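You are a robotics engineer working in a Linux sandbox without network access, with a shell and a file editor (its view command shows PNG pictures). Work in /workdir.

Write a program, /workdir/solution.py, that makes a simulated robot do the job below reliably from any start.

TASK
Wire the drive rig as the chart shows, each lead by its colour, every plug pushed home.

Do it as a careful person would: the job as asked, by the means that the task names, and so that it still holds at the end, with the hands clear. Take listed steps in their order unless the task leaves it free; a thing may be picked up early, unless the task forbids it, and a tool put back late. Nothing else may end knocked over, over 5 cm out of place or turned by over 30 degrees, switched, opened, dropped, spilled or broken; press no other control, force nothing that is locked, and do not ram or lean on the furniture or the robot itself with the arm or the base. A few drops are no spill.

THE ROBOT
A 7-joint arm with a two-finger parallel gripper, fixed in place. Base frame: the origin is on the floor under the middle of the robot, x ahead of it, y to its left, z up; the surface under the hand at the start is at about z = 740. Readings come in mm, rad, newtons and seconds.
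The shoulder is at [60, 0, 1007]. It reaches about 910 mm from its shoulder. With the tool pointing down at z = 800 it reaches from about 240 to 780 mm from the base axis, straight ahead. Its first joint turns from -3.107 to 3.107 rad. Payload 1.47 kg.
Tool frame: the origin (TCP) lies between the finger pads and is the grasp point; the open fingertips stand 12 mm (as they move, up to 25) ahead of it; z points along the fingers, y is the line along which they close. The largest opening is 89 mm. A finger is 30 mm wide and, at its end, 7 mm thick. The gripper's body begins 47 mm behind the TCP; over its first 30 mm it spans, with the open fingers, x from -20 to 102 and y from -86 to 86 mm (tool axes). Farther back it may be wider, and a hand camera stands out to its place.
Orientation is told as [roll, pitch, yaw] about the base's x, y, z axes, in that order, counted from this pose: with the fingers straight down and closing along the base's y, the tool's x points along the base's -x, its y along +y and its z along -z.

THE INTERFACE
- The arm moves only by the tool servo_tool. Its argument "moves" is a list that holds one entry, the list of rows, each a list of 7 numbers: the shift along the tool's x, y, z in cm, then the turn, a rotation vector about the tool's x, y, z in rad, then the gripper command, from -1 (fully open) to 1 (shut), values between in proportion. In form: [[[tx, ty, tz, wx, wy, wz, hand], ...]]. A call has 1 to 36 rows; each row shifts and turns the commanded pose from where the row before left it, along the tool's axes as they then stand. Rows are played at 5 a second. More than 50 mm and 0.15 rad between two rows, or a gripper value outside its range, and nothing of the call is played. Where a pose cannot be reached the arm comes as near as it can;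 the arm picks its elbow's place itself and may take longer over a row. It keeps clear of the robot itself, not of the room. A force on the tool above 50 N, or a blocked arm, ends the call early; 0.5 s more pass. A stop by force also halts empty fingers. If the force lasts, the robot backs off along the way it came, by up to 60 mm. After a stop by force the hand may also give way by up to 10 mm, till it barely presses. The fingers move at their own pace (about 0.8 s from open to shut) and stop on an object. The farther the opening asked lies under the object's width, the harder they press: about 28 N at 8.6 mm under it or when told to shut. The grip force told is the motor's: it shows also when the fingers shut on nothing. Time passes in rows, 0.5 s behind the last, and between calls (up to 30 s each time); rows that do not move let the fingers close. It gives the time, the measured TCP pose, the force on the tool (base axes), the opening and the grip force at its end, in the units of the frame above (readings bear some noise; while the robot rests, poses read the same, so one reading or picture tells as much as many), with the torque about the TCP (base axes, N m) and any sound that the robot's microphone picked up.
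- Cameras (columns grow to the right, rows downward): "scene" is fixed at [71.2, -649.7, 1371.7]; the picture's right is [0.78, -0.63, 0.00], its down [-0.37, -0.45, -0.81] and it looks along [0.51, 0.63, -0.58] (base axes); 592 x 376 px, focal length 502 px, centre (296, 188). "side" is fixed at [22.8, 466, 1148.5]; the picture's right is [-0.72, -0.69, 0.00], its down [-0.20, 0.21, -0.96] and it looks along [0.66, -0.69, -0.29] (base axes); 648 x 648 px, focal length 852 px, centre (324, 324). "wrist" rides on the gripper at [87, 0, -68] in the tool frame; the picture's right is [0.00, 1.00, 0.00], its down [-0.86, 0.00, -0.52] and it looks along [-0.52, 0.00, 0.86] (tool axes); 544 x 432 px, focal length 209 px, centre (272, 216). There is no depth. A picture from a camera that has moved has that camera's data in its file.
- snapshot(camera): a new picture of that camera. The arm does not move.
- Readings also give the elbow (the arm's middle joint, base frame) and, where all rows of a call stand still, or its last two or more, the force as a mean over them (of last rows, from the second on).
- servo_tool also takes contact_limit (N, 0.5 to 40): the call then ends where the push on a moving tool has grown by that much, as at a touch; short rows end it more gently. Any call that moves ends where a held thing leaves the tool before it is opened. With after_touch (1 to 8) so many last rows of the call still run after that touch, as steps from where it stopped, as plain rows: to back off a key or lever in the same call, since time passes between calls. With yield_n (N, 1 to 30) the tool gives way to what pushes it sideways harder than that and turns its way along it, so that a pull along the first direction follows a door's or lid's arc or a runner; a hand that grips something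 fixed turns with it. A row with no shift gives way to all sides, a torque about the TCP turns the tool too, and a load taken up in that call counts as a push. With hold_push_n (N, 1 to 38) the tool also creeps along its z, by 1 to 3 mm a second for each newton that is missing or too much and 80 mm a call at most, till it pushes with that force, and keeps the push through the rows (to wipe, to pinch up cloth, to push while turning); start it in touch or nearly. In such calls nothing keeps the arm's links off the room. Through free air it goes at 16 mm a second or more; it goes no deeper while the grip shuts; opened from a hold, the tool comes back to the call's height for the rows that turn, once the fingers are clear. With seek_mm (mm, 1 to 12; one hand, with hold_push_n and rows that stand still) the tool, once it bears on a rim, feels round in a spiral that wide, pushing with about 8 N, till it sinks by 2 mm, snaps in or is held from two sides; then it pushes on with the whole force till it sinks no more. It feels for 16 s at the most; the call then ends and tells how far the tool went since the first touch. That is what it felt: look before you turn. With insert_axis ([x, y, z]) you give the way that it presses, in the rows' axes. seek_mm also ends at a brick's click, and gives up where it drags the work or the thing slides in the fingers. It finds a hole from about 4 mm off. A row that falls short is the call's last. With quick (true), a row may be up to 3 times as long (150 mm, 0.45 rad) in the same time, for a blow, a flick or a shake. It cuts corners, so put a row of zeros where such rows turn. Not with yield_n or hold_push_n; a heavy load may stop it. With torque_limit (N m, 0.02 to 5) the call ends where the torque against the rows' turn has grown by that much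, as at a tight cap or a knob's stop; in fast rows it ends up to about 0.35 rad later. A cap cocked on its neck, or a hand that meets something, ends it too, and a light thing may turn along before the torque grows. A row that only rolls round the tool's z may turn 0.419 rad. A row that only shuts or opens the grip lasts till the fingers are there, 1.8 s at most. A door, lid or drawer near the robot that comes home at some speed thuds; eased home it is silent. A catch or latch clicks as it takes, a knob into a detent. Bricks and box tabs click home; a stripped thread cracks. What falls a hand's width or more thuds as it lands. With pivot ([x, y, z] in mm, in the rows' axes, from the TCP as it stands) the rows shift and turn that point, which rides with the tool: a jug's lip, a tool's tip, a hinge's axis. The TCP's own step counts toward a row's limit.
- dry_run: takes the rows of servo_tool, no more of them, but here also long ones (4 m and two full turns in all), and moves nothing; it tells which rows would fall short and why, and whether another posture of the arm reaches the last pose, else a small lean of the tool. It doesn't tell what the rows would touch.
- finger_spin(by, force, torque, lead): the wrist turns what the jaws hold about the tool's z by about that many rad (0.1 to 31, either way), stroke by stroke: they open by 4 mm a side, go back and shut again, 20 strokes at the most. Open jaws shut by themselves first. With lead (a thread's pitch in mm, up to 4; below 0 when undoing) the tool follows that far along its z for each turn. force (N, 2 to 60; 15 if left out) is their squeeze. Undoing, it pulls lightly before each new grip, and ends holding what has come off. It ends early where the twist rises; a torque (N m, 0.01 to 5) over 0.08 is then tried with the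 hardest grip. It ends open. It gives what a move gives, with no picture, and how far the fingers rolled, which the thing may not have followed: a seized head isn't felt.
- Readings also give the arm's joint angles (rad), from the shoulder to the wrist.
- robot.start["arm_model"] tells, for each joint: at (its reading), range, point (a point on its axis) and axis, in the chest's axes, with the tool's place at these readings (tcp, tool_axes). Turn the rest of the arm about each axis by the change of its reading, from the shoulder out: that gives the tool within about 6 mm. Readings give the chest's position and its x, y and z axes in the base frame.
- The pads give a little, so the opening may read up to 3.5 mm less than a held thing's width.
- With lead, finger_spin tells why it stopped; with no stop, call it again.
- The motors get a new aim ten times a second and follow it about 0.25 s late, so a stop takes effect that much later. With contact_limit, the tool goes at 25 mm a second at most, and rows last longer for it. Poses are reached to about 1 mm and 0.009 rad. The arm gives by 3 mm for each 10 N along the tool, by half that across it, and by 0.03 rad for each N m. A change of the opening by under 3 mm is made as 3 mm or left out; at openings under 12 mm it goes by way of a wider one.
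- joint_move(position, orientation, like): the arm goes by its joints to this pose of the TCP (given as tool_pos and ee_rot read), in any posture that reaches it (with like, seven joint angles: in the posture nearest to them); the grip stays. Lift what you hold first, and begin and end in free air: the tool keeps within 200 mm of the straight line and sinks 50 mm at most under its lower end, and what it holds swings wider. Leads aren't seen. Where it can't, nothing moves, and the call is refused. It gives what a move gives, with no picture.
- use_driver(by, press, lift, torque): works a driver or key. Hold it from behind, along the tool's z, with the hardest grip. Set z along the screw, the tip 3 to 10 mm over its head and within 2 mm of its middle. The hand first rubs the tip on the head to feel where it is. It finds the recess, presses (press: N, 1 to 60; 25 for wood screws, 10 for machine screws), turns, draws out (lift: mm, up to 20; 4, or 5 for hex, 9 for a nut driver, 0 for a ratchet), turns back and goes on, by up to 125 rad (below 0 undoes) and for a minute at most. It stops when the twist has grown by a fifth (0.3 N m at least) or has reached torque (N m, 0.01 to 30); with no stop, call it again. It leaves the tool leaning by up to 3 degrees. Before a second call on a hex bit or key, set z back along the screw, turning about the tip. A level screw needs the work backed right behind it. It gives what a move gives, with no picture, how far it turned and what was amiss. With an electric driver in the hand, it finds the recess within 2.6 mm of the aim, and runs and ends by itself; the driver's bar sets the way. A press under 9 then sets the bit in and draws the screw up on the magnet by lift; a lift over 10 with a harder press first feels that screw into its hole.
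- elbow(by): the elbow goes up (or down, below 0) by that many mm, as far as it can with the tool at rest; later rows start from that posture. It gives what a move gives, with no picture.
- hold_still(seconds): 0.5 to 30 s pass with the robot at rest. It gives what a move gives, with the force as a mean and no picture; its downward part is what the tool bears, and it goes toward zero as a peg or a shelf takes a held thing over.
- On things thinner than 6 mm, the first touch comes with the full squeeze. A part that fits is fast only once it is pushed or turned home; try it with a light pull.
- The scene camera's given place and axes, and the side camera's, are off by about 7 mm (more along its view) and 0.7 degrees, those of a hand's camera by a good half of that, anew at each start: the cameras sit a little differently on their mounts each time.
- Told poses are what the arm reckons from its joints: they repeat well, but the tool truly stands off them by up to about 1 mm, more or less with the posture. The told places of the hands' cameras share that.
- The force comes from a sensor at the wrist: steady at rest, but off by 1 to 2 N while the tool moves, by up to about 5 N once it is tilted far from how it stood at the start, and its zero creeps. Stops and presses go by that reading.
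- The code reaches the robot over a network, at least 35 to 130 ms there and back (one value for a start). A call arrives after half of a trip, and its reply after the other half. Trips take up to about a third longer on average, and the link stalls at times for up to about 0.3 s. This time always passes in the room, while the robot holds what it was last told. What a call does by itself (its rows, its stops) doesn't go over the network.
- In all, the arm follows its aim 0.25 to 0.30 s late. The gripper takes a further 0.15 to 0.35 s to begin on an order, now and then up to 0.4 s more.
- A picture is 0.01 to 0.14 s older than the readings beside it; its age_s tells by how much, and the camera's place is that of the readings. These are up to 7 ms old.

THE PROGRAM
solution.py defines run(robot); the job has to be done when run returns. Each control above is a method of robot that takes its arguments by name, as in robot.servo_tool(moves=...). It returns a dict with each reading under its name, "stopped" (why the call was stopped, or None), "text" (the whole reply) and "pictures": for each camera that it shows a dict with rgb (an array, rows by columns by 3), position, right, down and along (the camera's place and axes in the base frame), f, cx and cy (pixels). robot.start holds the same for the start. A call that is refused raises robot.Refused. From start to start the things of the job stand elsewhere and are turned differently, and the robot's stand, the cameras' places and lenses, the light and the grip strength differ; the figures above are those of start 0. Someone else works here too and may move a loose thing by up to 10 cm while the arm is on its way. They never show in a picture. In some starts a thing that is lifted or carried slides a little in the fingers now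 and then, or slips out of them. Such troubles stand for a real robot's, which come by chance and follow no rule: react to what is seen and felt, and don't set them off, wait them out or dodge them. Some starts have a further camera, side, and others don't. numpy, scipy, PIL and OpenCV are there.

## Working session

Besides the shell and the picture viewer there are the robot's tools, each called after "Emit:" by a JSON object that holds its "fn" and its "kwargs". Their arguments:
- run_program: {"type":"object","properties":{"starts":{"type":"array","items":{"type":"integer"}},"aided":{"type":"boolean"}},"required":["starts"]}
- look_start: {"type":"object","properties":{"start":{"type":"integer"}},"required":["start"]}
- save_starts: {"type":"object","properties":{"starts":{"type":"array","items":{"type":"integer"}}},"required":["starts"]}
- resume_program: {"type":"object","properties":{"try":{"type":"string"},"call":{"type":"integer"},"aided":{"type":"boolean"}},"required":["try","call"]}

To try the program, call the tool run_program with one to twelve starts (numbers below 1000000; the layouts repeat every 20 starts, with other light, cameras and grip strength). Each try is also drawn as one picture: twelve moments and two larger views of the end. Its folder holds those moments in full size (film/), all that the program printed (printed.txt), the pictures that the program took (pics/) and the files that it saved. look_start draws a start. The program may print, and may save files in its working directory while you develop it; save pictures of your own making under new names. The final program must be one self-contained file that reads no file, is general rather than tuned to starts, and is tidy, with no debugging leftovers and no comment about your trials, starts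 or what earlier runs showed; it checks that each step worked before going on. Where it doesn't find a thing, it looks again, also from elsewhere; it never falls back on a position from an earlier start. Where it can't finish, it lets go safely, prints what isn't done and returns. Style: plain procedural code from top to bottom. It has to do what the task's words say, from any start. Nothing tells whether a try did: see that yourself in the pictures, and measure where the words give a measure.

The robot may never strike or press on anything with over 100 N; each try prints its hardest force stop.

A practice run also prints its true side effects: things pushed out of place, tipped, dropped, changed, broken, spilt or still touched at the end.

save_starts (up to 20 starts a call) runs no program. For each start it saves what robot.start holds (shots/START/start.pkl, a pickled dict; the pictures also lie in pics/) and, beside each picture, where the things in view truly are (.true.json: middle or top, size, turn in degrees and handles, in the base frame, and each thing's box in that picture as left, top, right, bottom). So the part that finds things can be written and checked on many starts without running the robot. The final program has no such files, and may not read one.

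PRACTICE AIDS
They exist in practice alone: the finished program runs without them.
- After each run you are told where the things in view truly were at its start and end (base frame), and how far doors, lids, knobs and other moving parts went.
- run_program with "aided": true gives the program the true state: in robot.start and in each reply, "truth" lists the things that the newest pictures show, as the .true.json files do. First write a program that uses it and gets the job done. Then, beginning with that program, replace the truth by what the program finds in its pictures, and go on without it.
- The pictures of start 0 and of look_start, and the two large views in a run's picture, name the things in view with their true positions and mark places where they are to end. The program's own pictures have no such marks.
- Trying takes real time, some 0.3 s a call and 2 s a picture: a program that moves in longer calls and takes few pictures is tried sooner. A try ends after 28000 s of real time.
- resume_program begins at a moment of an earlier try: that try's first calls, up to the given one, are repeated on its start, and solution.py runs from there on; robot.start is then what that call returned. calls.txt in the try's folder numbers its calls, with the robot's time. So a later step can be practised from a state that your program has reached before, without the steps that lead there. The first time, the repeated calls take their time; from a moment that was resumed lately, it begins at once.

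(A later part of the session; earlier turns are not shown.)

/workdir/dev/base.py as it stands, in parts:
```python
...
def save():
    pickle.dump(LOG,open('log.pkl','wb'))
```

```bash
cd /workdir && sed -n 420,860p solution.py
```

```text
def calibrate(job, views):
    """Find how the camera sits on its mount, so that matched rays meet."""
    pairs = match_features(job, views)
    one, other = pairs[:, 0].astype(int), pairs[:, 1].astype(int)
    told = np.array([view.told for view in views])

    def misses(error):
        cameras = told @ pose(error[:3], error[3:])
        first = np.einsum("nij,nj->ni", cameras[one, :3, :3], pairs[:, 2:5])
        second = np.einsum("nij,nj->ni", cameras[other, :3, :3], pairs[:, 5:8])
        base = cameras[other, :3, 3] - cameras[one, :3, 3]
        scale = np.hypot(norm(np.cross(base, first), axis=1), norm(np.cross(base, second), axis=1))
        return np.r_[(np.cross(first, second) * base).sum(1) / scale * views[0].focal, error[:3] / 20, error[3:] / 0.05]

    error = np.zeros(6)
    for tolerance in (2.0, 0.4):
        error = least_squares(misses, error, loss="cauchy", f_scale=tolerance, x_scale=[1] * 3 + [0.005] * 3).x
    job.mount_error = pose(error[:3], error[3:])
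    for view in views:
        view.camera = view.told @ job.mount_error


def fit_sockets(job, views):
    """The rig's exact pose from its dark sockets, and how well they match."""
    inner, outer = [], []
    for name, (y, width, height) in SOCKETS.items():
        if not name.startswith("motor"):
            angles = np.arange(12) * np.pi / 6
            ring = np.c_[np.zeros(12), np.cos(angles), np.sin(angles)]
            ring /= 1 if width == height else np.abs(ring).max(1, keepdims=True)
            inner.append([0, y, SOCKET_Z] + ring * [0, width / 2 - 0.8, height / 2 - 0.8])
            outer.append([0, y, SOCKET_Z] + ring * [0, width / 2 + 0.8, height / 2 + 0.8])
    rims = np.concatenate(inner + outer)
    images = [np.log(view.rgb.mean(-1) + 10) for view in views]

    def score(numbers):
        points = apply(job.rig @ pose(numbers[:, :3], numbers[:, 3:] * [0, 0, 1]), rims)
        total = 0
        for view, image in zip(views, images):
            dark, light = np.split(sample(image, project(view, points), np.nan), 2, axis=1)
            total += np.tanh(2 * np.nan_to_num(light - dark)).mean(1)
        return total / len(views)

    sideways = np.arange(-50, 51, 2.0)  # past the neighbouring socket, so that a fit that is one off can't win
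    tries = np.array(list(product(np.arange(-22, 23, 2.0), sideways, (-4, 0, 4), np.arange(-0.04, 0.041, 0.01))))
    best, match = climb(score, tries[np.argsort(-score(tries))[:6]], (1.5, 1.5, 1.5, 0.006))
    return job.rig @ pose(best[:3], (0, 0, best[3])), match


def find_chart(job, views):
    """Measure where the chart's lower edge stands behind the rig, if these views show it."""
    xs, ys = np.arange(130, 480, 2.0), np.arange(-500, 600, 5.0)
    points = grid(xs, ys, [0])
    white, seen = np.zeros(len(points)), np.zeros(len(points))
    for view in views:
        light = view.rgb.mean(-1)
        table = colour_map(job, view, "table")
        card = colour_map(job, view, "grey") * ramp(light / np.median(light[table > 0.5]), 1.0, 1.25)
        pixels = project(view, apply(job.rig, points))
        clear = ~hidden(apply(inv(job.rig), view.camera[:3, 3]), points, UNITS + [[-8] * 3, [8] * 3])
        white += sample(card, pixels) * clear
        seen += sample(card + table, pixels) * clear
    state = np.where(seen > 0.5, 2 * white / np.maximum(seen, 0.5) - 1, 0).reshape(len(xs), len(ys))
    edges = np.array([state[i:i + 8].mean(0) - state[i - 4:i].mean(0) for i in range(4, len(xs) - 8)])
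    foot = np.c_[xs[4 + edges.argmax(0)], ys][edges.max(0) > 1.5]
    lines = [(slope, offset) for slope in np.arange(-0.6, 0.6, 0.02) for offset in foot[:, 0] - slope * foot[:, 1]]
    fits = [np.abs(foot[:, 0] - slope * foot[:, 1] - offset) < 4 for slope, offset in lines]
    foot = foot[max(fits, key=np.sum)] if fits else foot
    if len(foot) >= 30:
        slope, offset = np.polyfit(foot[:, 1], foot[:, 0], 1)
        job.chart = job.rig @ pose((offset, 0, 0), (0, CHART_LEAN, -np.arctan(slope)))
        job.chart_box = np.array([[[0, foot[0, 1] - 40, -50], [200, foot[-1, 1] + 40, CHART_HEIGHT]]])


# ---------------------------------------------------------------- seeing plugs

def plug_boxes(colour):
    """The body, the nose and the nose's tip."""
    body = np.array(BODY[colour]) / 2
    boxes = [[-body, body]]
    for length, width, height in NOSE[colour]:
        start = boxes[-1][1][0]
        boxes.append([(start, -width / 2, -height / 2), (start + length, width / 2, height / 2)])
    return np.array(boxes)


def nose_length(colour):
    return sum(length for length, _, _ in NOSE[colour])


def plug_edges(colour):
    """Points along a plug's edges, with the way each edge runs, its two faces, its radius and its part."""
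    axes, edges = np.eye(3), []
    for index, (low, high) in enumerate(plug_boxes(colour)[:1 if colour == "red" else None]):
        radius, part, counts = [(ROUNDING, "body", (7, 5, 4)), (0, "nose", (3, 4, 2)), (0, "nose", (0, 4, 0))][index]
        for along, first, second in product(range(3), (-1, 1), (-1, 1)):
            faces = first * axes[along - 1], second * axes[along - 2]
            if index < 2 or second > 0 and along == 2 or first > 0 and along == 1:
                for step in np.linspace(-1, 1, 2 * counts[along] + 1)[1::2]:
                    point = (low + high) / 2 + ((high - low) / 2 - radius) * (sum(faces) + step * axes[along])
                    edges.append((point, axes[along], *faces, radius, part))
    rods = [(-15.0, 3.7, "tail"), (-18.0, 3.2, "tail"), (-21.0, 2.7, "tail")]
    rods += [(x, 2.75, "nose") for x in (13.5, 15.5, 17.5, 19.5)] if colour == "red" else []
    for (x, radius, part), side in product(rods, (-1, 1)):
        edges.append((x * axes[0], side * axes[0], np.zeros(3), np.zeros(3), radius, part))
    if colour == "red":
        edges += [(19.75 * axes[0], side * axes[1], axes[0], -axes[0], 2.75, "nose") for side in (-1, 1)]
    return [np.array(column) for column in zip(*edges)]


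def outline_match(view, image, colour, edges, plugs, coarse):
    """For each pose of a plug, how well its edges lie on those of a picture (colours and colour map)."""
    points, along, face, other_face, radius, part = edges
    to_camera = inv(view.camera) @ plugs
    eye = inv(to_camera)[:, None, :3, 3]
    pixel = norm(eye, axis=-1, keepdims=True) / view.focal
    sight = unit(eye - points)
    across = np.cross(along, sight)
    length = norm(across, axis=-1)
    across = unit(across) * np.where((across * (face + other_face)).sum(-1, keepdims=True) < 0, -1, 1)
    facing, other_facing = (sight * face).sum(-1), (sight * other_face).sum(-1)
    rim, fold = facing * other_facing <= 0, ramp(np.minimum(facing, other_facing), 0.08, 0.3)
    spots = points + radius[:, None] * np.where(rim[..., None], across, unit(face + other_face))
    boxes = plug_boxes(colour)
    length *= (part == "body") | ~hidden(eye, spots, boxes[:1 if colour == "red" else None] + [[0.4], [-0.4]])

    def at(spots):
        return sample(image, to_pixels(view, apply(to_camera, spots)))

    def mean(values, weights):
        return (values * weights * length).sum(1) / ((weights * length).sum(1) + 1)

    reach = across * pixel
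    coloured = at(spots - 1.8 * reach)[..., 3] - at(spots + 2.8 * reach)[..., 3]
    body = at(grid([-9, -3, 3], [-3, 3], [0]))[..., 3].mean(1)
    nose = at(grid([19, 22], [0], [0]))[..., 3].mean(1)
    match = (mean(coloured, rim * (part == "body")) + 0.3 * mean(coloured, part == "tail")
             + 0.4 * (body - 1) - 0.25 * nose)
    if coarse:
        return match
    step = norm(at(spots - 0.7 * reach)[..., :3] - at(spots + 0.7 * reach)[..., :3], axis=-1)
    sharp = step / (step + 0.35)
    return (0.6 * match + mean(sharp * coloured.clip(0), rim * (part == "body"))
            + 0.7 * mean(sharp, (rim + fold) * (part == "nose"))
            + ((sharp - 0.25) * fold * length * (part == "body")).sum(1) / 30)


def plug_matcher(job, views, colour):
    """A function that tells how well plug poses agree with these views."""
    edges = plug_edges(colour)
    images = [np.dstack([view.rgb / np.median(view.rgb), colour_map(job, view, colour)]) for view in views]

    def match(plugs, coarse=False):
        return np.mean([outline_match(view, image, colour, edges, plugs, coarse)
                        for view, image in zip(views, images)], 0)
    return match


def fit_loose_plug(job, views, colour, near):
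    """The pose of the plug that lies near this point, and how well it matches."""
    match = plug_matcher(job, views, colour)
    corners = grid(*plug_boxes(colour)[0].T * 0.95)

    def score(numbers, coarse=False):
        plugs = pose(numbers[:, :3], numbers[:, 3:])
        height = apply(plugs, corners)[..., 2].min(1) - job.rig[2, 3]
        tilt = np.hypot(np.sin(2 * numbers[:, 3]) / 2, numbers[:, 4])
        return (match(plugs, coarse) + 0.05 * np.minimum(height + 0.5, 0)
                - 0.015 * np.log1p((tilt / 0.04) ** 2) - 0.03 * np.log1p(height ** 2)
                - 0.04 * np.sin(numbers[:, 3]) ** 2)

    random = np.random.default_rng(0)
    tries = random.normal([*near, 0, 0, 0], [3, 3, 3, 0.4, 0.3, 0], (3000, 6))
    tries[:, 5] = random.uniform(-np.pi, np.pi, len(tries))
    rough, _ = climb(lambda numbers: score(numbers, True), tries[np.argsort(-score(tries, True))[:5]],
                     (2, 2, 2, 0.3, 0.2, 0.2), 10, 50)
    starts = [[*rough[:3], roll, *rough[4:]] for roll in (-0.8, -0.4, 0, 0.4, 0.8, np.pi / 2)]
    best, _ = climb(score, starts, (0.8, 0.8, 1.2, 0.12, 0.12, 0.05), 22, 40)
    plug = pose(best[:3], best[3:])
    return plug, match(plug[None])[0]


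def fit_held_plug(job, view, colour, expected):
    """The pose of the plug in the tool's frame, and how well it matches."""
    match = plug_matcher(job, [view], colour)

    def held(numbers):
        return pose(expected[:3, 3] + numbers[..., :3]) @ pose((0, 0, 0), numbers[..., 3:] * [0, 1, 0]) @ (
            pose(-expected[:3, 3]) @ expected @ pose((0, 0, 0), numbers[..., 3:] * [1, 0, 1]))

    def score(numbers):
        doubt = np.log1p((numbers / [1.5, 1, 1.5, 0.1, 0.05, 0.03]) ** 2).sum(1)
        return match(view.tool @ held(numbers)) - 0.02 * doubt

    tries = np.random.default_rng(0).normal(0, [5, 0.7, 4, 0.15, 0.3, 0.03], (3000, 6))
    starts = np.r_[np.zeros((1, 6)), tries[np.argsort(-score(tries))[:4]]]
    best, _ = climb(score, starts, (1, 0.5, 1, 0.08, 0.06, 0.02), 25, 50)
    return held(best), match(view.tool @ held(best[None]))[0]


def spot_plugs(job, views, colour):
    """Points where the views show a patch of this colour as thick as a plug that isn't plugged in yet."""
    depths = [cv2.distanceTransform(np.uint8(colour_map(job, view, colour) > 0.5), cv2.DIST_L2, 5) for view in views]
    view, to_rig, spots = views[0], inv(job.rig), []
    eye = apply(to_rig, view.camera[:3, 3])
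    smooth = cv2.GaussianBlur(depths[0], (0, 0), 1.5)
    for row, column in np.argwhere((smooth == cv2.dilate(smooth, np.ones((9, 9)))) & (smooth > 1.3)):
        way = (to_rig @ view.camera)[:3, :3] @ rays(view, np.array([column, row], float))
        if way[2] > -0.3:
            continue
        line = eye + np.outer((np.arange(7, 110, 2.0) - eye[2]) / way[2], way)
        if any(norm(line - seat(name)[:3, 3], axis=1).min() < 14 for name in plugged_ends(job, colour)):
            continue
        line = line[~hidden(eye, line, UNITS) & (np.abs(line[:, :2] - [100, 40]) < [300, 520]).all(1)]
        if job.chart is not None and len(line):
            line = line[box_distance(apply(inv(job.chart) @ job.rig, line), job.chart_box) > 3]
        if len(line):
            points = apply(job.rig, line if len(views) > 1 else line[:1])
            thickness = np.min([(sample(depth, project(each, points)) - 1) * apply(inv(each.camera), points)[:, 2]
                                / each.focal for each, depth in zip(views, depths)], 0)
            best = np.argmax(thickness - 0.01 * points[:, 2])
            if 4 < thickness[best] < 18 and all(norm(points[best] - other) > 15 for other in spots):
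                spots.append(points[best])
    return spots


def seat(name):
    """The pose, in the rig's frame, of a plug that is home in this socket."""
    return pose((-12.5, SOCKETS[name][0], SOCKET_Z))


def plugged_ends(job, colour):
    return job.plugged & set(WIRING[colour])


# ---------------------------------------------------------------- finding and gripping a plug

def tip_depth(opening):
    """How far the fingertips stand ahead of the tool's origin."""
    return FINGER_TIP - 13 * (opening / FULL_OPENING) ** 3


def hand_points(opening):
    """Points on the outside of the hand and wrist, in the tool's frame."""
    half = opening / 2
    boxes = [((-15, side * half, top), (15, side * (half + out), bottom)) for side in (-1, 1)
             for out, top, bottom in ((7, 13, tip_depth(opening)), (12, -12, 13), (25, -24, -12))]
    boxes += [((-10, -half - 39, -33), (10, half + 39, -24)), ((-10, -half - 52, -60), (10, half + 52, -33)),
              ((-26, -52, -100), (26, 52, -45)), ((-37, -52, -160), (37, 52, -100)),
              ((-56, -25, -125), (-26, 25, -82)), ((76, -14, -103), (110, 14, -60)),
              ((26, -14, -150), (100, 14, -95)), ((-45, -45, -300), (45, 45, -160))]
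    points = []
    for low, high in np.array(boxes, float):
        spacing = 7 if high[2] > -50 else 14
        solid = grid(*(np.linspace(a, b, int(abs(b - a) / spacing) + 2) for a, b in zip(low, high)))
        points.append(solid[(np.isclose(solid, low) | np.isclose(solid, high)).any(1)])
    return np.concatenate(points)


def clearance(job, tool, points, but=None):
    """How far these points of the hand stay from the rig, its plugs (but one), the chart and the table."""
    local = apply(inv(job.rig) @ tool, points)
    plugs = [seat(name)[:3, 3] + box for name in job.plugged - {but}
             for box in ([[-14, -10, -7], [12, 10, 7]], [[-32, -4, -4], [0, 4, 4]])]
    room = min(box_distance(local, [*UNITS, *plugs]).min(), local[points[:, 2] < 0, 2].min() - 3)
    if job.chart is not None:
        room = min(room, box_distance(apply(inv(job.chart) @ tool, points), job.chart_box).min() - 3)
    return room


def reachable(job, path):
    """Whether the arm can follow a path that begins at the tool."""
    return not fell_short(job.robot.dry_run(moves=[rows_along(job, path[:-1:len(path) // 30 + 1] + path[-1:])]))


def look_closely(job, point):
    """Two near views of a point, from well apart."""
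    hand, options = hand_points(32), []
    lens = job.lens.mount
    for yaw, tilt, way, height in product((np.pi, np.pi / 2, -np.pi / 2), (0, 0.35), range(8), (165, 205, 250)):
        tool = job.rig @ hand_pose((0, 0, 0), yaw) @ pose(angles=(0, tilt, 0))
        eye = point + [65 * np.cos(way * np.pi / 4), 65 * np.sin(way * np.pi / 4), height]
        tool[:3, 3] = eye - tool[:3, :3] @ lens[:3, 3]
        around = point + grid([-18, 18], [-18, 18], [0])
        pixels = to_pixels(job.lens, apply(inv(tool @ lens), around))
        if within_reach(tool) and (pixels > 20).all() and (pixels < job.lens.centre * [1.9, 1.1]).all():
            local = apply(inv(job.rig), np.r_[[eye], around])
            covered = hidden(local[0], local[1:][box_distance(local[1:], UNITS) > 0], UNITS).sum()
            cost = 0.002 * height + 0.2 * covered + 0.05 * (yaw != np.pi) + job.random.uniform(0, 0.1)
            if clearance(job, tool, hand) > 20:
                options.append((tool, unit(eye - point), yaw, cost))
    pair = min(combinations(options, 2), default=[], key=lambda two: (
        two[0][3] + two[1][3] + 0.1 * (two[0][2] != two[1][2]) - 1.5 * norm(two[0][1] - two[1][1])))
    return [look_from(job, tool) for tool, *_ in sorted(pair, key=lambda one: norm(one[0][:3, 3] - job.tool[:3, 3]))]


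def in_sight(job, tool, plug):
    """Whether no unit stands between a plug and the camera, with the tool at this pose."""
    local = apply(inv(job.rig), np.r_[[(tool @ job.lens.mount)[:3, 3]], apply(plug, grid([-12, 12], [-6, 6], [0]))])
    return not hidden(local[0], local[1:], UNITS).any()


def find_plug(job, colour, order):
    """A loose plug of this colour and the views that show it. Of two, it is the one just put down, whose cord
    lies on top, else the one nearer the rig, which the other would drag against a unit. Order -1 reverses that."""
    def rank(point):
        local = apply(inv(job.rig), point)
        distance = box_distance(local, UNITS) if job.put_down is None else norm(point - job.put_down)
        return order * distance + 3 * max(0, local[2] - 20)

    stations = [job.rig @ hand_pose((x, y, 200), np.pi, (0, lean, 0))
                for x, lean in ((-105, 0), (70, -0.35)) for y in (-350, -140, 130, 350)]
    stations += [job.rig @ hand_pose((-20, y, 230), 0.6) for y in (-150, 150)]
    last_seen = job.last_seen.get(colour, job.rig[:3, 3])
    for station in sorted(stations, key=lambda tool: norm(tool[:2, 3] + job.rig[:2, 0] * 50 - last_seen[:2])):
        spots = spot_plugs(job, [look_from(job, station)], colour)
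        for spot in sorted(spots, key=rank)[:3]:
            views = look_closely(job, spot)
            nearby = [point for point in spot_plugs(job, views, colour) if norm(point - spot) < 100] if views else []
            for point in sorted(nearby, key=rank)[:3] + [spot] * bool(views):
                plug, match = fit_loose_plug(job, views, colour, point)
                if match > GOOD_MATCH and box_distance(apply(inv(job.rig), plug[:3, 3]), UNITS) > 2:
                    job.last_seen[colour] = plug[:3, 3]
                    find_chart(job, views)
                    return plug, views
    return None, []


def bare_table(job, views, points):
    """How surely these points of the table are seen to be bare, from 0 to 1."""
    return np.max([sample(colour_map(job, view, "table"), project(view, points)) for view in views], 0)


def upright(colour, plug):
    """The same plug described with a broad face up; a round plug has four of them."""
    turns = np.arange(0, 4, 1 if colour == "red" else 2) * np.pi / 2
    return max((plug @ pose(angles=(turn, 0, 0)) for turn in turns), key=lambda frame: frame[2, 2])


def home_pose(job, name, held):
    """Where the tool stands when the plug that it holds is home."""
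    return job.rig @ seat(name) @ inv(held)


def fits_in(job, colour, name, held, part=0.45):
    """Whether the hand has room to push this part of the plug's nose into its socket, held as it is."""
    tool = shifted(home_pose(job, name, held), (part - 1) * nose_length(colour) * job.rig[:3, 0])
    return within_reach(tool) and clearance(job, tool, hand_points(BODY[colour][1] + 9), name) > 1


def above_table(job, tool, opening):
    """The pose drawn back along the fingers as far as keeps their tips off the table."""
    tips = apply(tool, grid([-15, 15], [-opening / 2 - 7, opening / 2 + 7], [tip_depth(opening - 10)]))
    return tool @ pose((0, 0, max(0, job.rig[2, 3] + 1 - tips[:, 2].min()) / tool[2, 2]))


def side_grips(job, colour, plug):
    """Grips across a plug's body: (awkwardness, tool pose, opening, whether a broad face is toward the hand)."""
    for face in range(4):
        turned = plug @ pose(angles=(face * np.pi / 2, 0, 0))
        if turned[2, 2] < 0.3 and abs(plug[2, 0]) < 0.7:
            continue
        width, height = BODY[colour][1:] if face % 2 == 0 else BODY[colour][:0:-1]
        sides = apply(turned, grid(range(-11, 12, 2), [-width / 2, width / 2], np.arange(-6, 7) * height / 14))
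        for roll, pitch, back in product(np.arange(-6, 7) * 0.087, np.arange(-8, 9) * 0.087, (5, 9, 13)):
            opening = width + 10 + 8 * abs(roll)
            tool = turned @ pose((-back, 0, 0), (np.pi + roll, 0, 0)) @ pose(angles=(0, pitch, 0)) @ pose((0, 0, -18))
            lean = np.arccos(-tool[2, 2])
            if lean < 0.8:
                tool = above_table(job, tool, opening)
                local = apply(inv(tool), sides)
                cover = ((abs(local[:, 0]) < 15) & (local[:, 2] < FINGER_TIP)).mean()
                if cover > 0.25:
                    cost = (roll / 0.12) ** 2 + (pitch / 0.35) ** 2 + lean ** 2 + 5 * (1 - cover)
                    yield cost, tool, opening, face % 2 == 0 or colour == "red"


def end_grips(job, colour, plug):
    """Grips more or less along a plug, which have room next to a unit but only serve to move it.
    The rear finger stands beside the cord or, less surely, on it."""
    corners = np.concatenate([grid(*box.T) for box in plug_boxes(colour)])
    styles = [(side * slant, side * (12.5 * slant - 19), False) for side in (-1, 1) for slant in (0.2, 0.32, 0.45)]
    styles += product(np.arange(-6, 7) * 0.18, (-7, 0, 7), [True])
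    leans = grid(np.arange(-2, 3) * 0.12, [-0.16, 0, 0.16], [0])
    for (slant, aside, on_cord), lean, flip in product(styles, leans, (-1, 1)):
        jaws = pose(plug[:3, 3], (0, 0, heading(plug) + slant))
        along = apply(inv(jaws) @ plug, np.r_[corners, grid([-22.5 * on_cord], [-3, 3], [0])])[:, 0]
        opening = np.ptp(along) + 11
        tool = jaws @ pose(((along.min() + along.max()) / 2, 0, -2.5 if on_cord else -6), lean)
        tool = above_table(job, tool @ hand_pose((0, aside, tip_depth(opening - 10)), flip * np.pi / 2), opening)
        cost = 4 + min(abs(slant), 0.3) + 0.15 * abs(aside) if on_cord else 1 + 8 * abs(abs(slant) - 0.32)
        cost += norm(lean / [0.15, 0.1, 1]) ** 2 + 30 * plug[2, 0] ** 2
        yield cost + (not in_sight(job, shifted(tool, (0, 0, 45)), plug)), tool, opening, False


def footprint(job, tool, opening):
    """Points of the table under the open fingertips."""
    across = opening / 2 + np.arange(0, 9, 2)
    tips = apply(tool, grid(range(-16, 17, 2), np.r_[across, -across], [tip_depth(opening)]))
    return tips * [1, 1, 0] + [0, 0, job.rig[2, 3]]


def plan_grasps(job, colour, name, plug, views, patience):
    """Grips on a plug that keep the hand clear, best first: (rank, tool pose, opening, whether it can plug in).
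    The patience is how much more awkward a grip may be if it saves putting the plug down first."""
    options = [*side_grips(job, colour, plug), *end_grips(job, colour, plug)]
    bare = bare_table(job, views, np.array([footprint(job, tool, opening) for _, tool, opening, _ in options]))
    costs = [cost + 16 * (1 + job.misses) * np.sqrt(max(0, 0.998 - part.mean())) + patience * (not usable)
             for (cost, *_, usable), part in zip(options, bare)]
    grasps = []
    for index in np.argsort(costs):
        _, tool, opening, usable = options[index]
        if len(grasps) >= 6 and costs[index] > grasps[5][0]:
            break
        above = tool @ pose((0, 0, -20))
        stops, hand = (tool, above, shifted(above, (0, 0, 45))), hand_points(opening)
        room = min(clearance(job, stop, hand) for stop in stops) if all(map(within_reach, stops)) else 0
        if room > 1.5:
            cramped = usable and not fits_in(job, colour, name, held_pose(colour, tool, plug), 0.6)
            rank = costs[index] + (max(0, 8 - room) / 2.5) ** 2 + patience * cramped
            grasps = sorted(grasps + [(rank, tool, opening, usable and not cramped)], key=lambda grasp: grasp[0])
    return grasps[:6]


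def held_pose(colour, tool, plug):
    """The plug's pose in the tool's frame, with a broad face toward the hand."""
    flip = pose(angles=(np.pi, 0, 0))
    return flip @ upright(colour, flip @ inv(tool) @ plug)


def holding(job):
    return job.grip == 1 and job.reading["gripper_width"] > 11


def let_go(job):
    """Open a little and draw the fingers back along themselves."""
    set_opening(job, max(job.reading["gripper_width"], 15) + 10)
    move(job, job.tool @ pose((-1.5, 0, -30)), 15)


def settled(job, colour, plug):
```

```bash
cd /workdir && sed -n 860,1280p solution.py
```

```text
def settled(job, colour, plug):
    """The pose in the tool's frame that a plug takes as the fingers shut on it."""
    held = held_pose(colour, job.tool, plug)
    slack = BODY[colour][1] - job.reading["gripper_width"]
    if slack > -7:  # it lies across the fingers
        if abs(slack) < 0.4 if abs(held[1, 2]) > 0.7 else slack > 0.5:  # they are on its other two faces
            held = held_pose(colour, job.tool, plug @ pose(angles=(np.pi / 2, 0, 0)))
        held[:3, :3] = pose(angles=(0, 0, np.pi * (held[0, 0] < 0) - heading(held)))[:3, :3] @ held[:3, :3]
        held[1, 3] = 0
    return held


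def pick_up(job, colour, name, plug, views, patience):
    """Grip the plug after a last look at it. Return its pose in the tool's frame and whether the grip
    will do for plugging in, or None."""
    for last_look in (True, False):
        for _, tool, opening, usable in plan_grasps(job, colour, name, plug, views, patience):
            above = tool @ pose((0, 0, -20))
            lookout = shifted(above, (0, 0, 25))
            near = norm(inv(job.tool) @ lookout - np.eye(4), axis=0) < [0.7, 0.7, 0.7, 30]
            approach = path_between(job.tool, lookout, 10) if near.all() else route(job, lookout, TRAVEL_HEIGHT, 30)
            if reachable(job, approach + [above, tool]):
                break
        else:
            return None
        job.grip = 1 - 2 * opening / FULL_OPENING
        if not follow(job, approach):
            return None
        if last_look and in_sight(job, job.tool, plug):
            views = views + [look(job)]
            plug, _ = fit_loose_plug(job, views, colour, plug[:3, 3])
            if plug_matcher(job, views[-1:], colour)(plug[None])[0] < 0.6 * GOOD_MATCH:
                return None
    if not move(job, above, 10, 6):
        return None
    glide(job, above, tool, 4, 5)
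    if norm(job.tool[:3, 3] - tool[:3, 3]) > 7:
        return None
    set_opening(job, 0)
    if not holding(job) or job.reading["gripper_width"] > opening - 3:
        let_go(job)
        return None
    return settled(job, colour, plug), usable


# ---------------------------------------------------------------- plugging in

def gap_to_panel(job, colour, name):
    """How far the plug in this socket stands out, seen from above; None if there is none."""
    view = look_from(job, job.rig @ hand_pose((-110, SOCKETS[name][0], 130), np.pi))
    match = plug_matcher(job, [view], colour)

    def score(numbers):
        doubt = np.square(numbers[:, 1:] / [1.5, 1]).sum(1)
        return match(job.rig @ seat(name) @ pose(numbers * [-1, 1, 1])) - 0.03 * doubt

    tries = grid(np.arange(-1, nose_length(colour), 0.5), [-1, 0, 1], [0])
    best, quality = climb(score, tries[np.argsort(-score(tries))[:2]], (0.5, 0.5, 0.5), 12, 30)
    return best[0] if quality > 0.5 * GOOD_MATCH else None


def pushing_force(job):
    return -np.dot(job.reading["contact_force"], job.rig[:3, 0])


def push(job, name, distance):
    """Push the held plug along its socket, or pull it, giving way to the sides."""
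    path = path_between(job.tool, shifted(job.tool, distance * job.rig[:3, 0]), 2.5)
    limit = float(np.clip(38 - pushing_force(job), 8, 32))
    note(job, job.robot.servo_tool(moves=[rows_along(job, path)], yield_n=1.5, contact_limit=limit))
    if heard(job, "snap"):
        job.snapped.add(name)


def push_home(job, name, home):
    """Push the plug in, harder step by step, until it snaps; then ease off. Return the hardest push."""
    hardest = 0
    for step in range(6):
        left = (home[:3, 3] - job.tool[:3, 3]) @ job.rig[:3, 0]
        if heard(job, "snap") or hardest > (18 if name in job.snapped else 33) or left < -5 or not holding(job):
            break
        push(job, name, 4 if step and pushing_force(job) > 10 else max(left, 0) + 9)
        hardest = max(hardest, pushing_force(job))
    for _ in range(5):
        if pushing_force(job) > 4.5:
            push(job, name, -ARM_GIVE / 2 * pushing_force(job))
    return hardest


def insert(job, colour, name, held):
    """Bring the held plug into its socket and push it home; False if it doesn't enter."""
    home, way, nose = shifted(home_pose(job, name, held), job.aim_error), job.rig[:3, 0], nose_length(colour)

    def at_depth(depth):
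        return shifted(home, (depth - nose) * way)

    def depth():
        return nose + (job.tool[:3, 3] - home[:3, 3]) @ way

    if not (move(job, at_depth(-12), 10, 10) and move(job, at_depth(-5), 4, 10)):
        return False
    if not glide(job, at_depth(-4), at_depth(9), 2, 9) and depth() < 5 and holding(job):
        rim = depth()
        note(job, job.robot.servo_tool(moves=[[[0, 0, 0, 0, 0, 0, job.grip]] * 3], hold_push_n=12, seek_mm=6,
                                       insert_axis=(way @ job.tool[:3, :3]).tolist()))
        if depth() < max(rim + 2, 2.5):
            move(job, shifted(job.tool, -18 * way), 5)
            return False
    if heard(job, "snap"):
        job.snapped.add(name)
    hardest = push_home(job, name, home)
    if name in job.snapped:
        job.aim_error += 0.5 * np.clip((job.tool[:3, 3] - home[:3, 3]) * [0, 0, 1], -2, 2)
    elif hardest < 8:
        move(job, shifted(job.tool, -30 * way), 5)
        return False
    return holding(job)


def carry(job, goal, low=95):
    """Carry the held plug over whatever is in the way; where its cord catches, go on higher up."""
    hand = np.r_[hand_points(job.reading["gripper_width"]), grid([-25, 30], [0], [30])]
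    room = [clearance(job, stop, hand) for stop in route(job, goal, low, 20)]
    clear = min(room) > min(room[0], room[-1], 25) - 2
    for height, limit in ((low if clear else CARRY_HEIGHT, 7), (175, 9), (200, 10), (150, 12), (215, 14)):
        if follow(job, route(job, goal, height, 10), limit) or not holding(job):
            break
    return holding(job) and norm(job.tool[:3, 3] - goal[:3, 3]) < 10


def follow_cord(job, plug):
    """Take a plug from behind the rig to the gap that its cord runs toward, so that the cord wraps no unit."""
    local = inv(job.rig) @ plug
    gaps = [y for y in GAPS if 40 < (local[1, 3] - y) * np.sign(local[1, 0]) < 200]
    if local[0, 3] > 70 and abs(local[1, 0]) > 0.5 and gaps:
        over_gap = job.tool.copy()
        over_gap[:3, 3] = apply(job.rig, (50, min(gaps, key=lambda y: abs(y - local[1, 3])), CARRY_HEIGHT + 15))
        carry(job, over_gap)


def straighten_cord(job, name, held):
    """Draw the held plug gently away from this socket, along the rig, so that their cord sheds its kinks."""
    y = SOCKETS[name][0]
    plug = job.rig @ pose((-100, y - np.sign(y) * 130, 80), (0, 0, -np.sign(y) * np.pi / 2))
    tool = pose(angles=(0, 0, heading(plug) - heading(job.tool @ held))) @ job.tool
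    tool = shifted(tool, plug[:3, 3] - (tool @ held)[:3, 3])
    if carry(job, tool):
        move(job, shifted(tool, (CORD_REACH - 110) * plug[:3, 0]), 8, 3)


def resting_places(job, colour, plug):
    """Poses on the table near a plug that is held up, best first: bare, and where its cord would trail slackly."""
    here = inv(job.rig) @ plug
    shifts = grid(range(-165, 166, 15), range(-165, 166, 15), [0])
    spots = here[:3, 3] * [1, 1, 0] + shifts
    trail = shifts + 80 * here[:3, 0]
    swings = np.array([0, -0.5, 0.5, -1, 1])[:, None]
    yaws = np.arctan2(trail[:, 1], trail[:, 0]) + swings
    places = job.rig @ pose(np.tile(spots, (len(swings), 1)), yaws.reshape(-1, 1) * [0, 0, 1])
    bare = bare_table(job, job.recent_views, apply(places, grid(range(-32, 29, 4), range(-24, 25, 4), [0]))).mean(1)
    costs = (0.012 * norm(shifts, axis=1) - 0.004 * shifts @ here[:3, 0] + 0.6 * swings ** 2
             + 0.2 * wrap(yaws - heading(here)) ** 2 + 0.06 * np.maximum(0, -100 - spots[:, 0]))
    costs = np.where(box_distance(spots, UNITS) > 60, costs, np.inf).ravel() + 10 * (1 - bare)
    for name in plugged_ends(job, colour):
        span = norm(apply(inv(job.rig) @ places, [TAIL])[:, 0] - apply(seat(name), TAIL), axis=1)
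        costs[span + 80 * np.tile(spots[:, 0] > 0, len(swings)) > CORD_REACH] = np.inf  # longer over the rig
    return places[np.argsort(costs)[:np.isfinite(costs).sum()]] @ pose((0, 0, 7))


def lay_down(job, colour, held):
    """Put the held plug down where it is easy to grip, as flat as the hand allows."""
    roll = np.arctan2(held[2, 1], -held[2, 2])
    on_side = abs(roll) > 1
    left = 0.85 * np.sign(roll) - roll if on_side else -roll / 2
    if on_side and plugged_ends(job, colour):  # a kink in the cord would roll the plug back
        straighten_cord(job, min(plugged_ends(job, colour)), held)
    look(job)
    hand, empty_hand = hand_points(job.reading["gripper_width"] + 10), hand_points(30)

    def lowered(tool):
        height = min(apply(tool, hand)[:, 2].min() - 1 - 3 * on_side, (tool @ held)[2, 3] - 8)
        return shifted(tool, (0, 0, job.rig[2, 3] - height))

    rolls = [left]
    if abs(left) > 0.55:  # it may be turned either way, and its cord's twist may undo one of them
        job.roll_way *= -1
        rolls = [left, np.pi - left][::int(job.roll_way * np.sign(left))]
    for angle, place in product(rolls + [-roll], resting_places(job, colour, job.tool @ held)):
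        tool = lowered(place @ pose(angles=(angle, 0, 0)) @ inv(held))
        next_grip = place @ hand_pose((-5, 0, 19), np.pi)
        if (within_reach(tool) and within_reach(next_grip) and abs(wrist_angle(tool) - wrist_angle(job.tool)) < 2
                and clearance(job, shifted(tool, (0, 0, 5)), hand) > 8 and clearance(job, next_grip, empty_hand) > 8):
            carry(job, shifted(tool, (0, 0, 25)), 55)
            break
    move(job, lowered(job.tool), 4, 4)
    job.last_seen[colour] = job.put_down = (job.tool @ held)[:3, 3]
    let_go(job)


def release_cord(job):
    """Open the fingers after the plug has slipped out; if they still pinch its cord, low in front of the rig."""
    if job.reading["gripper_width"] > 1:
        x, y, _ = apply(inv(job.rig), job.tool[:3, 3])
        low = hand_pose(apply(job.rig, (-80, y, 55)), yaw_and_lean(job.tool)[0])
        follow(job, route(job, low, CARRY_HEIGHT * (x > -15), 10), 4)
    let_go(job)


def deliver(job, colour, name, held):
    """Take the held plug to its socket and plug it in; failing that, lay it down for a better grip."""
    for _ in range(2):
        before = shifted(home_pose(job, name, held), -(nose_length(colour) + 24) * job.rig[:3, 0] + [0, 0, 25])
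        if not fits_in(job, colour, name, held) or not carry(job, before):
            break
        held, match = fit_held_plug(job, look(job), colour, held)
        if match < 0.75 * GOOD_MATCH or not fits_in(job, colour, name, held):
            break
        if insert(job, colour, name, held):
            job.plugged.add(name)
            job.doubted.discard(name)
            return let_go(job)
    if holding(job):
        lay_down(job, colour, held)
    else:
        release_cord(job)
        job.last_seen[colour] = job.tool[:3, 3]


def fetch(job, colour, name, attempt):
    """One go at bringing a loose plug into this socket. Where that keeps failing,
    the lead's other plug is taken, or the plug is moved elsewhere first."""
    plug, views = find_plug(job, colour, -1 if job.misses % 4 == 2 or not job.misses and attempt % 4 == 3 else 1)
    patience = -5 if job.misses % 4 == 3 else 5 + 3 * min(attempt, 4)
    grip = None if plug is None else pick_up(job, colour, name, plug, views, patience)
    if grip is None:
        job.misses += 2 if plug is None else 1
        return
    held, usable = grip
    job.misses, job.put_down = 0, None
    move(job, job.tool @ pose((0, 0, -20)), 5, 8)
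    if not usable:
        return lay_down(job, colour, held)
    if plugged_ends(job, colour):
        follow_cord(job, plug)
    deliver(job, colour, name, held)


def take_hold(job, colour, name, gap, yaw=0):
    """Grip a plug that stands out of its socket by this gap. Return its pose in the tool's frame, or None."""
    held = pose(angles=(0, 0, yaw)) @ pose((7, 0, 16), (np.pi, 0, 0))
    tool = shifted(home_pose(job, name, held), -gap * job.rig[:3, 0])
    set_opening(job, BODY[colour][1] + 10)
    if travel(job, shifted(tool, (0, 0, 40))) and move(job, tool, 4, 6):
        set_opening(job, 0)
    if not holding(job):
        let_go(job)
        return None
    return held


def unplug(job, colour, name):
    push(job, name, -nose_length(colour) - 12)
    job.plugged.discard(name)
    job.snapped.discard(name)


def press_in(job, colour, name, gap):
    """Push home a plug that stands out of its socket by this gap; if it never snaps, plug it in anew.
    False if a cord keeps the fingers off it, which leaves it to be judged by sight."""
    held = take_hold(job, colour, name, gap)
    job.doubted.discard(name)
    if held is None:
        return False
    push_home(job, name, home_pose(job, name, held))
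    if name in job.snapped or not holding(job):
        let_go(job)
    else:
        unplug(job, colour, name)
        deliver(job, colour, name, held)
    return True


def lay_out_anew(job, colour):
    """Free a plug that can't be got at: unplug the lead's other end, lift the whole lead by it,
    and lay it along the front of the rig on the way back to that socket."""
    name = min(plugged_ends(job, colour))
    held = take_hold(job, colour, name, 0)
    if held is not None:
        unplug(job, colour, name)
        carry(job, shifted(job.tool, job.rig[:3, :3] @ [-15, -np.copysign(280, job.tool[1, 3]), CORD_REACH + 65]))
        job.last_seen[colour], job.put_down, job.misses = job.tool[:3, 3], None, 0
        deliver(job, colour, name, held)


def connect(job, colour, name):
    """Work on one socket until its plug has snapped home and is seen there; True if it was so from the first."""
    job.misses, job.put_down, presses = 0, None, 0
    for attempt in range(12):
        ease_posture(job)
        gap = gap_to_panel(job, colour, name) if name in job.plugged else None
        if gap is None:
            job.plugged.discard(name)
            job.snapped.discard(name)
            presses = 0
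            if plugged_ends(job, colour) and (job.misses >= 4 or attempt == 7):
                lay_out_anew(job, colour)
            fetch(job, colour, name, attempt)
        elif name in job.snapped - job.doubted and gap < job.allowed_gap[name] + min(presses, 2):
            if presses > 1:  # it has just snapped in anew, so this gap is the camera's error
                job.allowed_gap[name] = max(job.allowed_gap[name], gap + 1.2)
            return attempt == 0
        else:
            if presses:  # and that didn't help
                job.snapped.discard(name)
            presses += press_in(job, colour, name, gap)
    job.snapped.discard(name)
    return False


def wire_lead(job, colour):
    """Connect both ends of a lead and see that the first has stayed in; True if nothing had to be done."""
    first, second = WIRING[colour]
    return all([connect(job, colour, name) for name in (first, second, first)])


def cords_on_stand(job):
    """The colours of the cords that reach over to the robot's stand, each with the y at which it does."""
    view = look_from(job, hand_pose((260, np.mean(STAND_SIDES), TABLE_Z + 200), np.pi, (0, 0.3, 0)))
    edge = grid(np.arange(STAND_FRONT - 25, STAND_FRONT + 8), np.arange(*STAND_SIDES), [TABLE_Z + 3])
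    found = {colour: edge[sample(colour_map(job, view, colour), project(view, edge)) > 0.7, 1] for colour in WIRING}
    return {colour: np.median(ys) for colour, ys in found.items() if len(ys) >= 40}


def sweep_cord(job, y):
    """Draw a loop of cord aside with the fingertips, past the corner of the stand."""
    inside = hand_pose((STAND_FRONT + 60, y, TABLE_Z + FINGER_TIP + 3), np.pi / 2, (0, 0.25, 0))
    set_opening(job, 0)
    if travel(job, shifted(inside, (0, 0, 50))):
        move(job, inside, 5, 3)
        move(job, shifted(job.tool, (20, np.copysign(125, y - np.mean(STAND_SIDES)), 0)), 4, 2)
        move(job, shifted(job.tool, (0, 0, 60)), 10)
    set_opening(job, 30)


def curl_cord(job, colour):
    """Unplug one end of a lead, turn it round as far as the wrist goes and lay it down; the turn curls the cord up."""
    name = max(WIRING[colour], key=lambda end: abs(bearing(job.rig @ seat(end))))
    held = take_hold(job, colour, name, 0, np.pi)
    if held is not None:
        unplug(job, colour, name)
        above = shifted(job.tool, -45 * job.rig[:3, 0] + [0, 0, 80])
        carry(job, hand_pose(above[:3, 3], bearing(above) - np.copysign(0.4, wrist_angle(job.tool))))
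        lay_down(job, colour, held)


def new_job(robot):
    job = SimpleNamespace(robot=robot, grip=-1.0, mount_error=np.eye(4), colour_cast=np.zeros(2),
                          rig=pose((0, 0, TABLE_Z)), chart=None, plugged=set(), snapped=set(), doubted=set(),
                          astray={}, last_seen={}, put_down=None, roll_way=1, recent_views=[], misses=0,
                          aim_error=np.zeros(3), allowed_gap=dict.fromkeys(SOCKETS, 2.5),
                          random=np.random.default_rng(0))
    note(job, robot.start)
    return job


def measure_scene(job):
    """Find the rig, calibrate the camera on it, and note the chart and the leads."""
    if not find_rig(job):
        return False
    views = survey(job)
    calibrate(job, views)
    job.rig, match = fit_sockets(job, views[:4])
    job.lens = SimpleNamespace(mount=inv(views[0].tool) @ views[0].camera, focal=views[0].focal, centre=views[0].centre)
    measure_colour_cast(job, views, apply(job.rig, grid(range(-150, 220, 10), range(-300, 400, 10), [0])))
    find_chart(job, views[4:])
    for colour in WIRING:
        spots = [spot for view in views for spot in spot_plugs(job, [view], colour)]
        if spots:
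            job.last_seen[colour] = np.median(spots, 0)
    return match > 0.25


def wire_rig(job):
    """Connect every lead, and go over them all again until a round finds nothing to mend or tidy."""
    set_opening(job, 30)
    for rounds_left in range(6, 0, -1):
        sound = all([wire_lead(job, colour) for colour in WIRING])
        job.astray = cords_on_stand(job)
        if job.astray and rounds_left > 2 and len(job.snapped) == 2 * len(WIRING):
            for colour, y in job.astray.items():
                if colour == "red":  # its loop is too narrow to sweep without pulling at a plug
                    curl_cord(job, colour)
                else:
                    sweep_cord(job, y)
        elif sound:
            break
    travel(job, job.rig @ hand_pose((-60, 0, 260), np.pi))


def give_up(job):
    """Set down whatever is held and lift the hand clear."""
    if holding(job):
        move(job, shifted(job.tool, (0, 0, TABLE_Z + FINGER_TIP - job.tool[2, 3])), 5, 4)
        let_go(job)
    move(job, shifted(job.tool, (0, 0, 80)), 10, 10)


def run(robot):
    job = new_job(robot)
    try:
        if measure_scene(job) or measure_scene(job):
            wire_rig(job)
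        else:
            print("The rig was not found.")
    except robot.Refused as refusal:
        print("The robot refused a call:", refusal)
        give_up(job)
    done = job.snapped - job.doubted
    missing = [f"{colour} into {name}" for colour, names in WIRING.items() for name in names if name not in done]
    missing += [f"the {colour} cord off the robot's stand" for colour in job.astray]
    print("Not done: " + ", ".join(missing) + "." if missing else "All four leads are plugged in.")
```

```bash
cd /workdir && ls runs/045_start240 runs/045_start240/film | head -40; for s in 240 241 242 243 244 245 246 247 248 258; do echo -n "$s: "; cat runs/045_start$s/printed.txt | tr '\n' '|'; echo; done; head -5 runs/045_start240/calls.txt; grep -ilE 'thud|pop' runs/045_*/calls.txt
```

```text
runs/045_start240:
calls.txt
film
film.png
pics
printed.txt
solution.py

runs/045_start240/film:
00_0s.png
01_48s.png
02_78s.png
03_126s.png
04_197s.png
05_252s.png
06_357s.png
07_446s.png
08_634s.png
09_884s.png
10_985s.png
11_1148s.png
240: All four leads are plugged in.|
241: All four leads are plugged in.|
242: All four leads are plugged in.|
243: All four leads are plugged in.|
244: All four leads are plugged in.|
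245: All four leads are plugged in.|
246: All four leads are plugged in.|
247: All four leads are plugged in.|
248: All four leads are plugged in.|
258: All four leads are plugged in.|
1 2.6 s servo_tool
2 2.7 s snapshot
3 6.5 s servo_tool
4 6.6 s snapshot
5 9.2 s servo_tool
```

```bash
cd /workdir && python3 - <<'E'
from PIL import Image, ImageDraw
S=[240,241,242,243,244,245,246,247,248]
W,H=600,380
m=Image.new('RGB',(3*W,3*H))
for i,s in enumerate(S):
    import glob
    f=sorted(glob.glob(f'runs/045_start{s}/film/*.png'))[-1]
    im=Image.open(f).convert('RGB').resize((W,H))
    ImageDraw.Draw(im).text((4,4),str(s),fill='yellow')
    m.paste(im,((i%3)*W,(i//3)*H))
m.save('v/ends045.png')
E
cmp solution.py runs/045_start240/solution.py && echo same
python3 -m pyflakes solution.py 2>&1 | head
for s in 240 241 242 243 244 245 246 247 248 258; do echo -n "$s "; ls runs/045_start$s/pics | wc -l; done; ls runs/045_start240/pics | head; cat runs/045_start240/pics/$(ls runs/045_start240/pics | grep json | head -1)
```

```text
same
python3.13: No module named pyflakes
240 244
241 168
242 204
243 160
244 182
245 210
246 176
247 190
248 176
258 216
000_scene.json
000_scene.png
000_side.json
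000_side.png
000_wrist.json
000_wrist.png
002_wrist.json
002_wrist.png
005_wrist.json
005_wrist.png
{"position": [129.1, 435.1, 1417.7], "right": [-0.8298, -0.5581, 0.0], "down": [-0.3322, 0.4939, -0.8035], "along": [0.4485, -0.6667, -0.5953], "f": 516.5, "cx": 296.0, "cy": 188.0, "age_s": 0.072}
```

View /workdir/v/ends045.png

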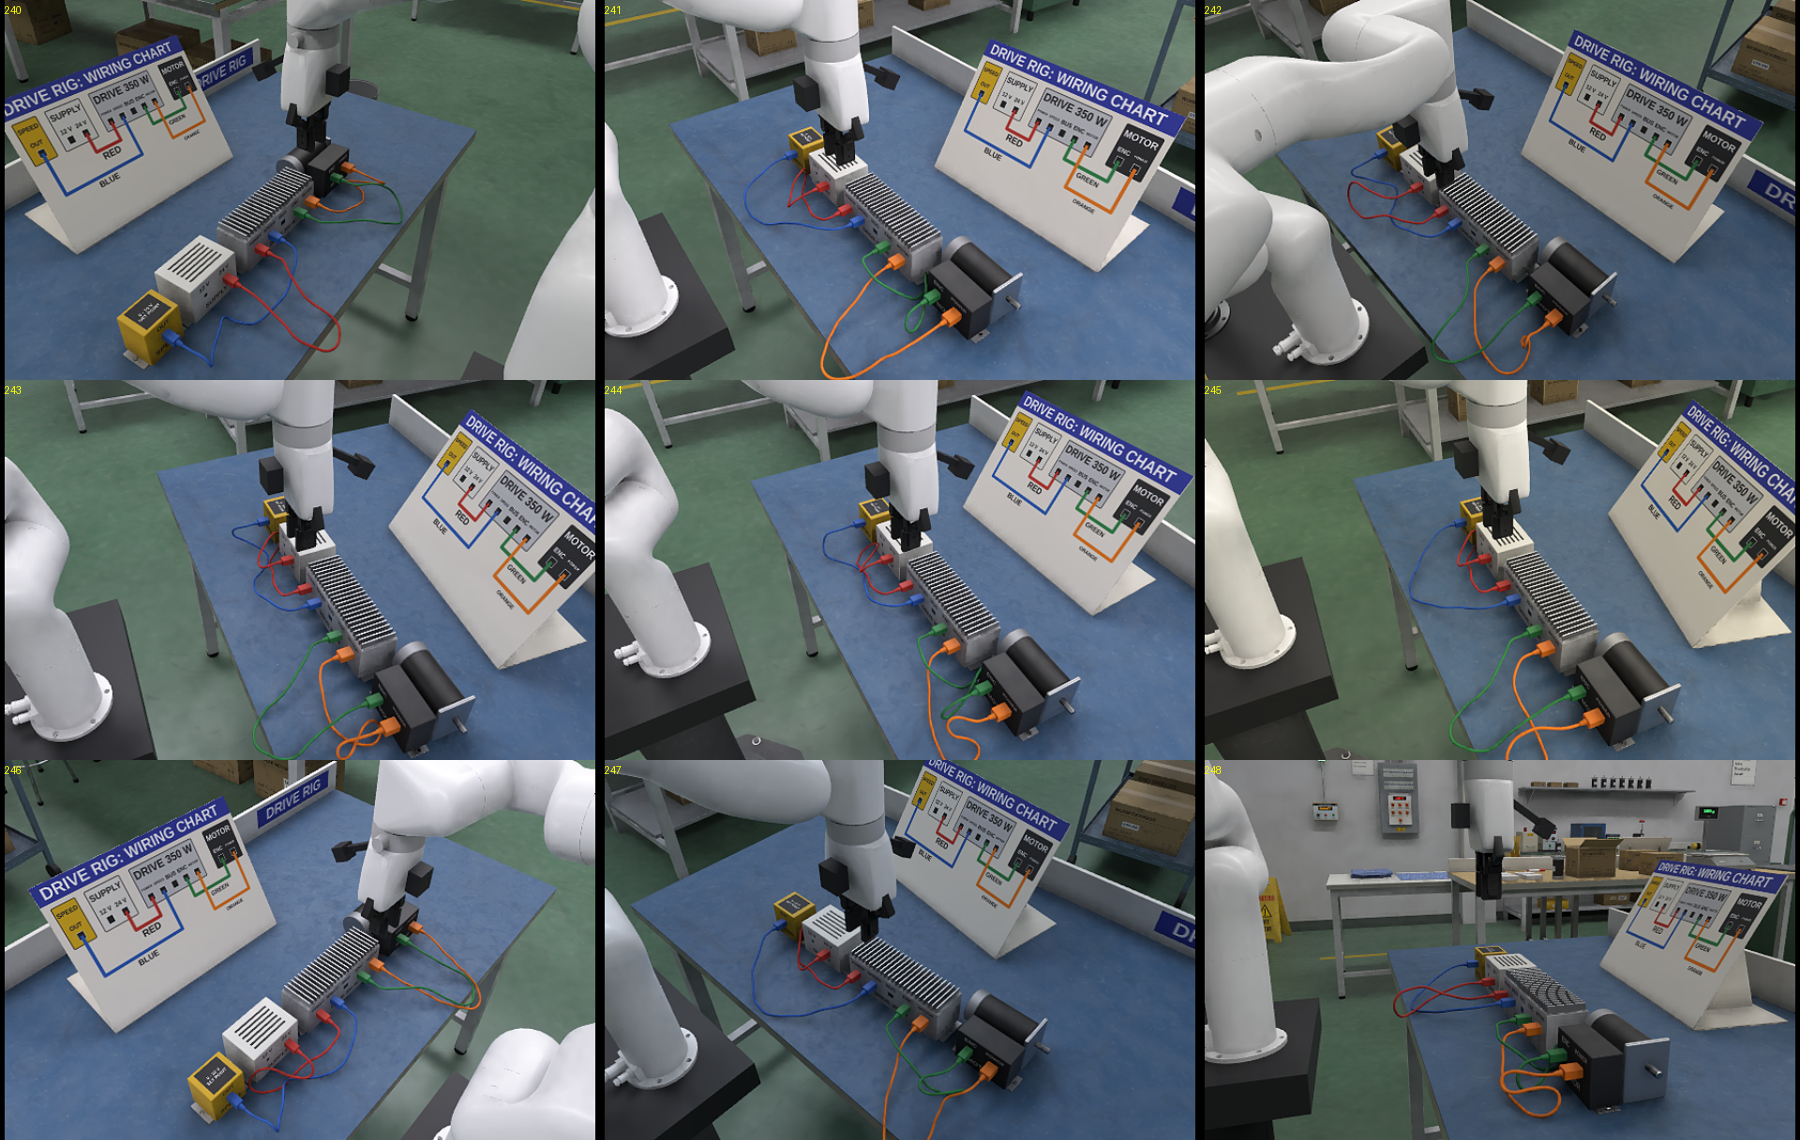

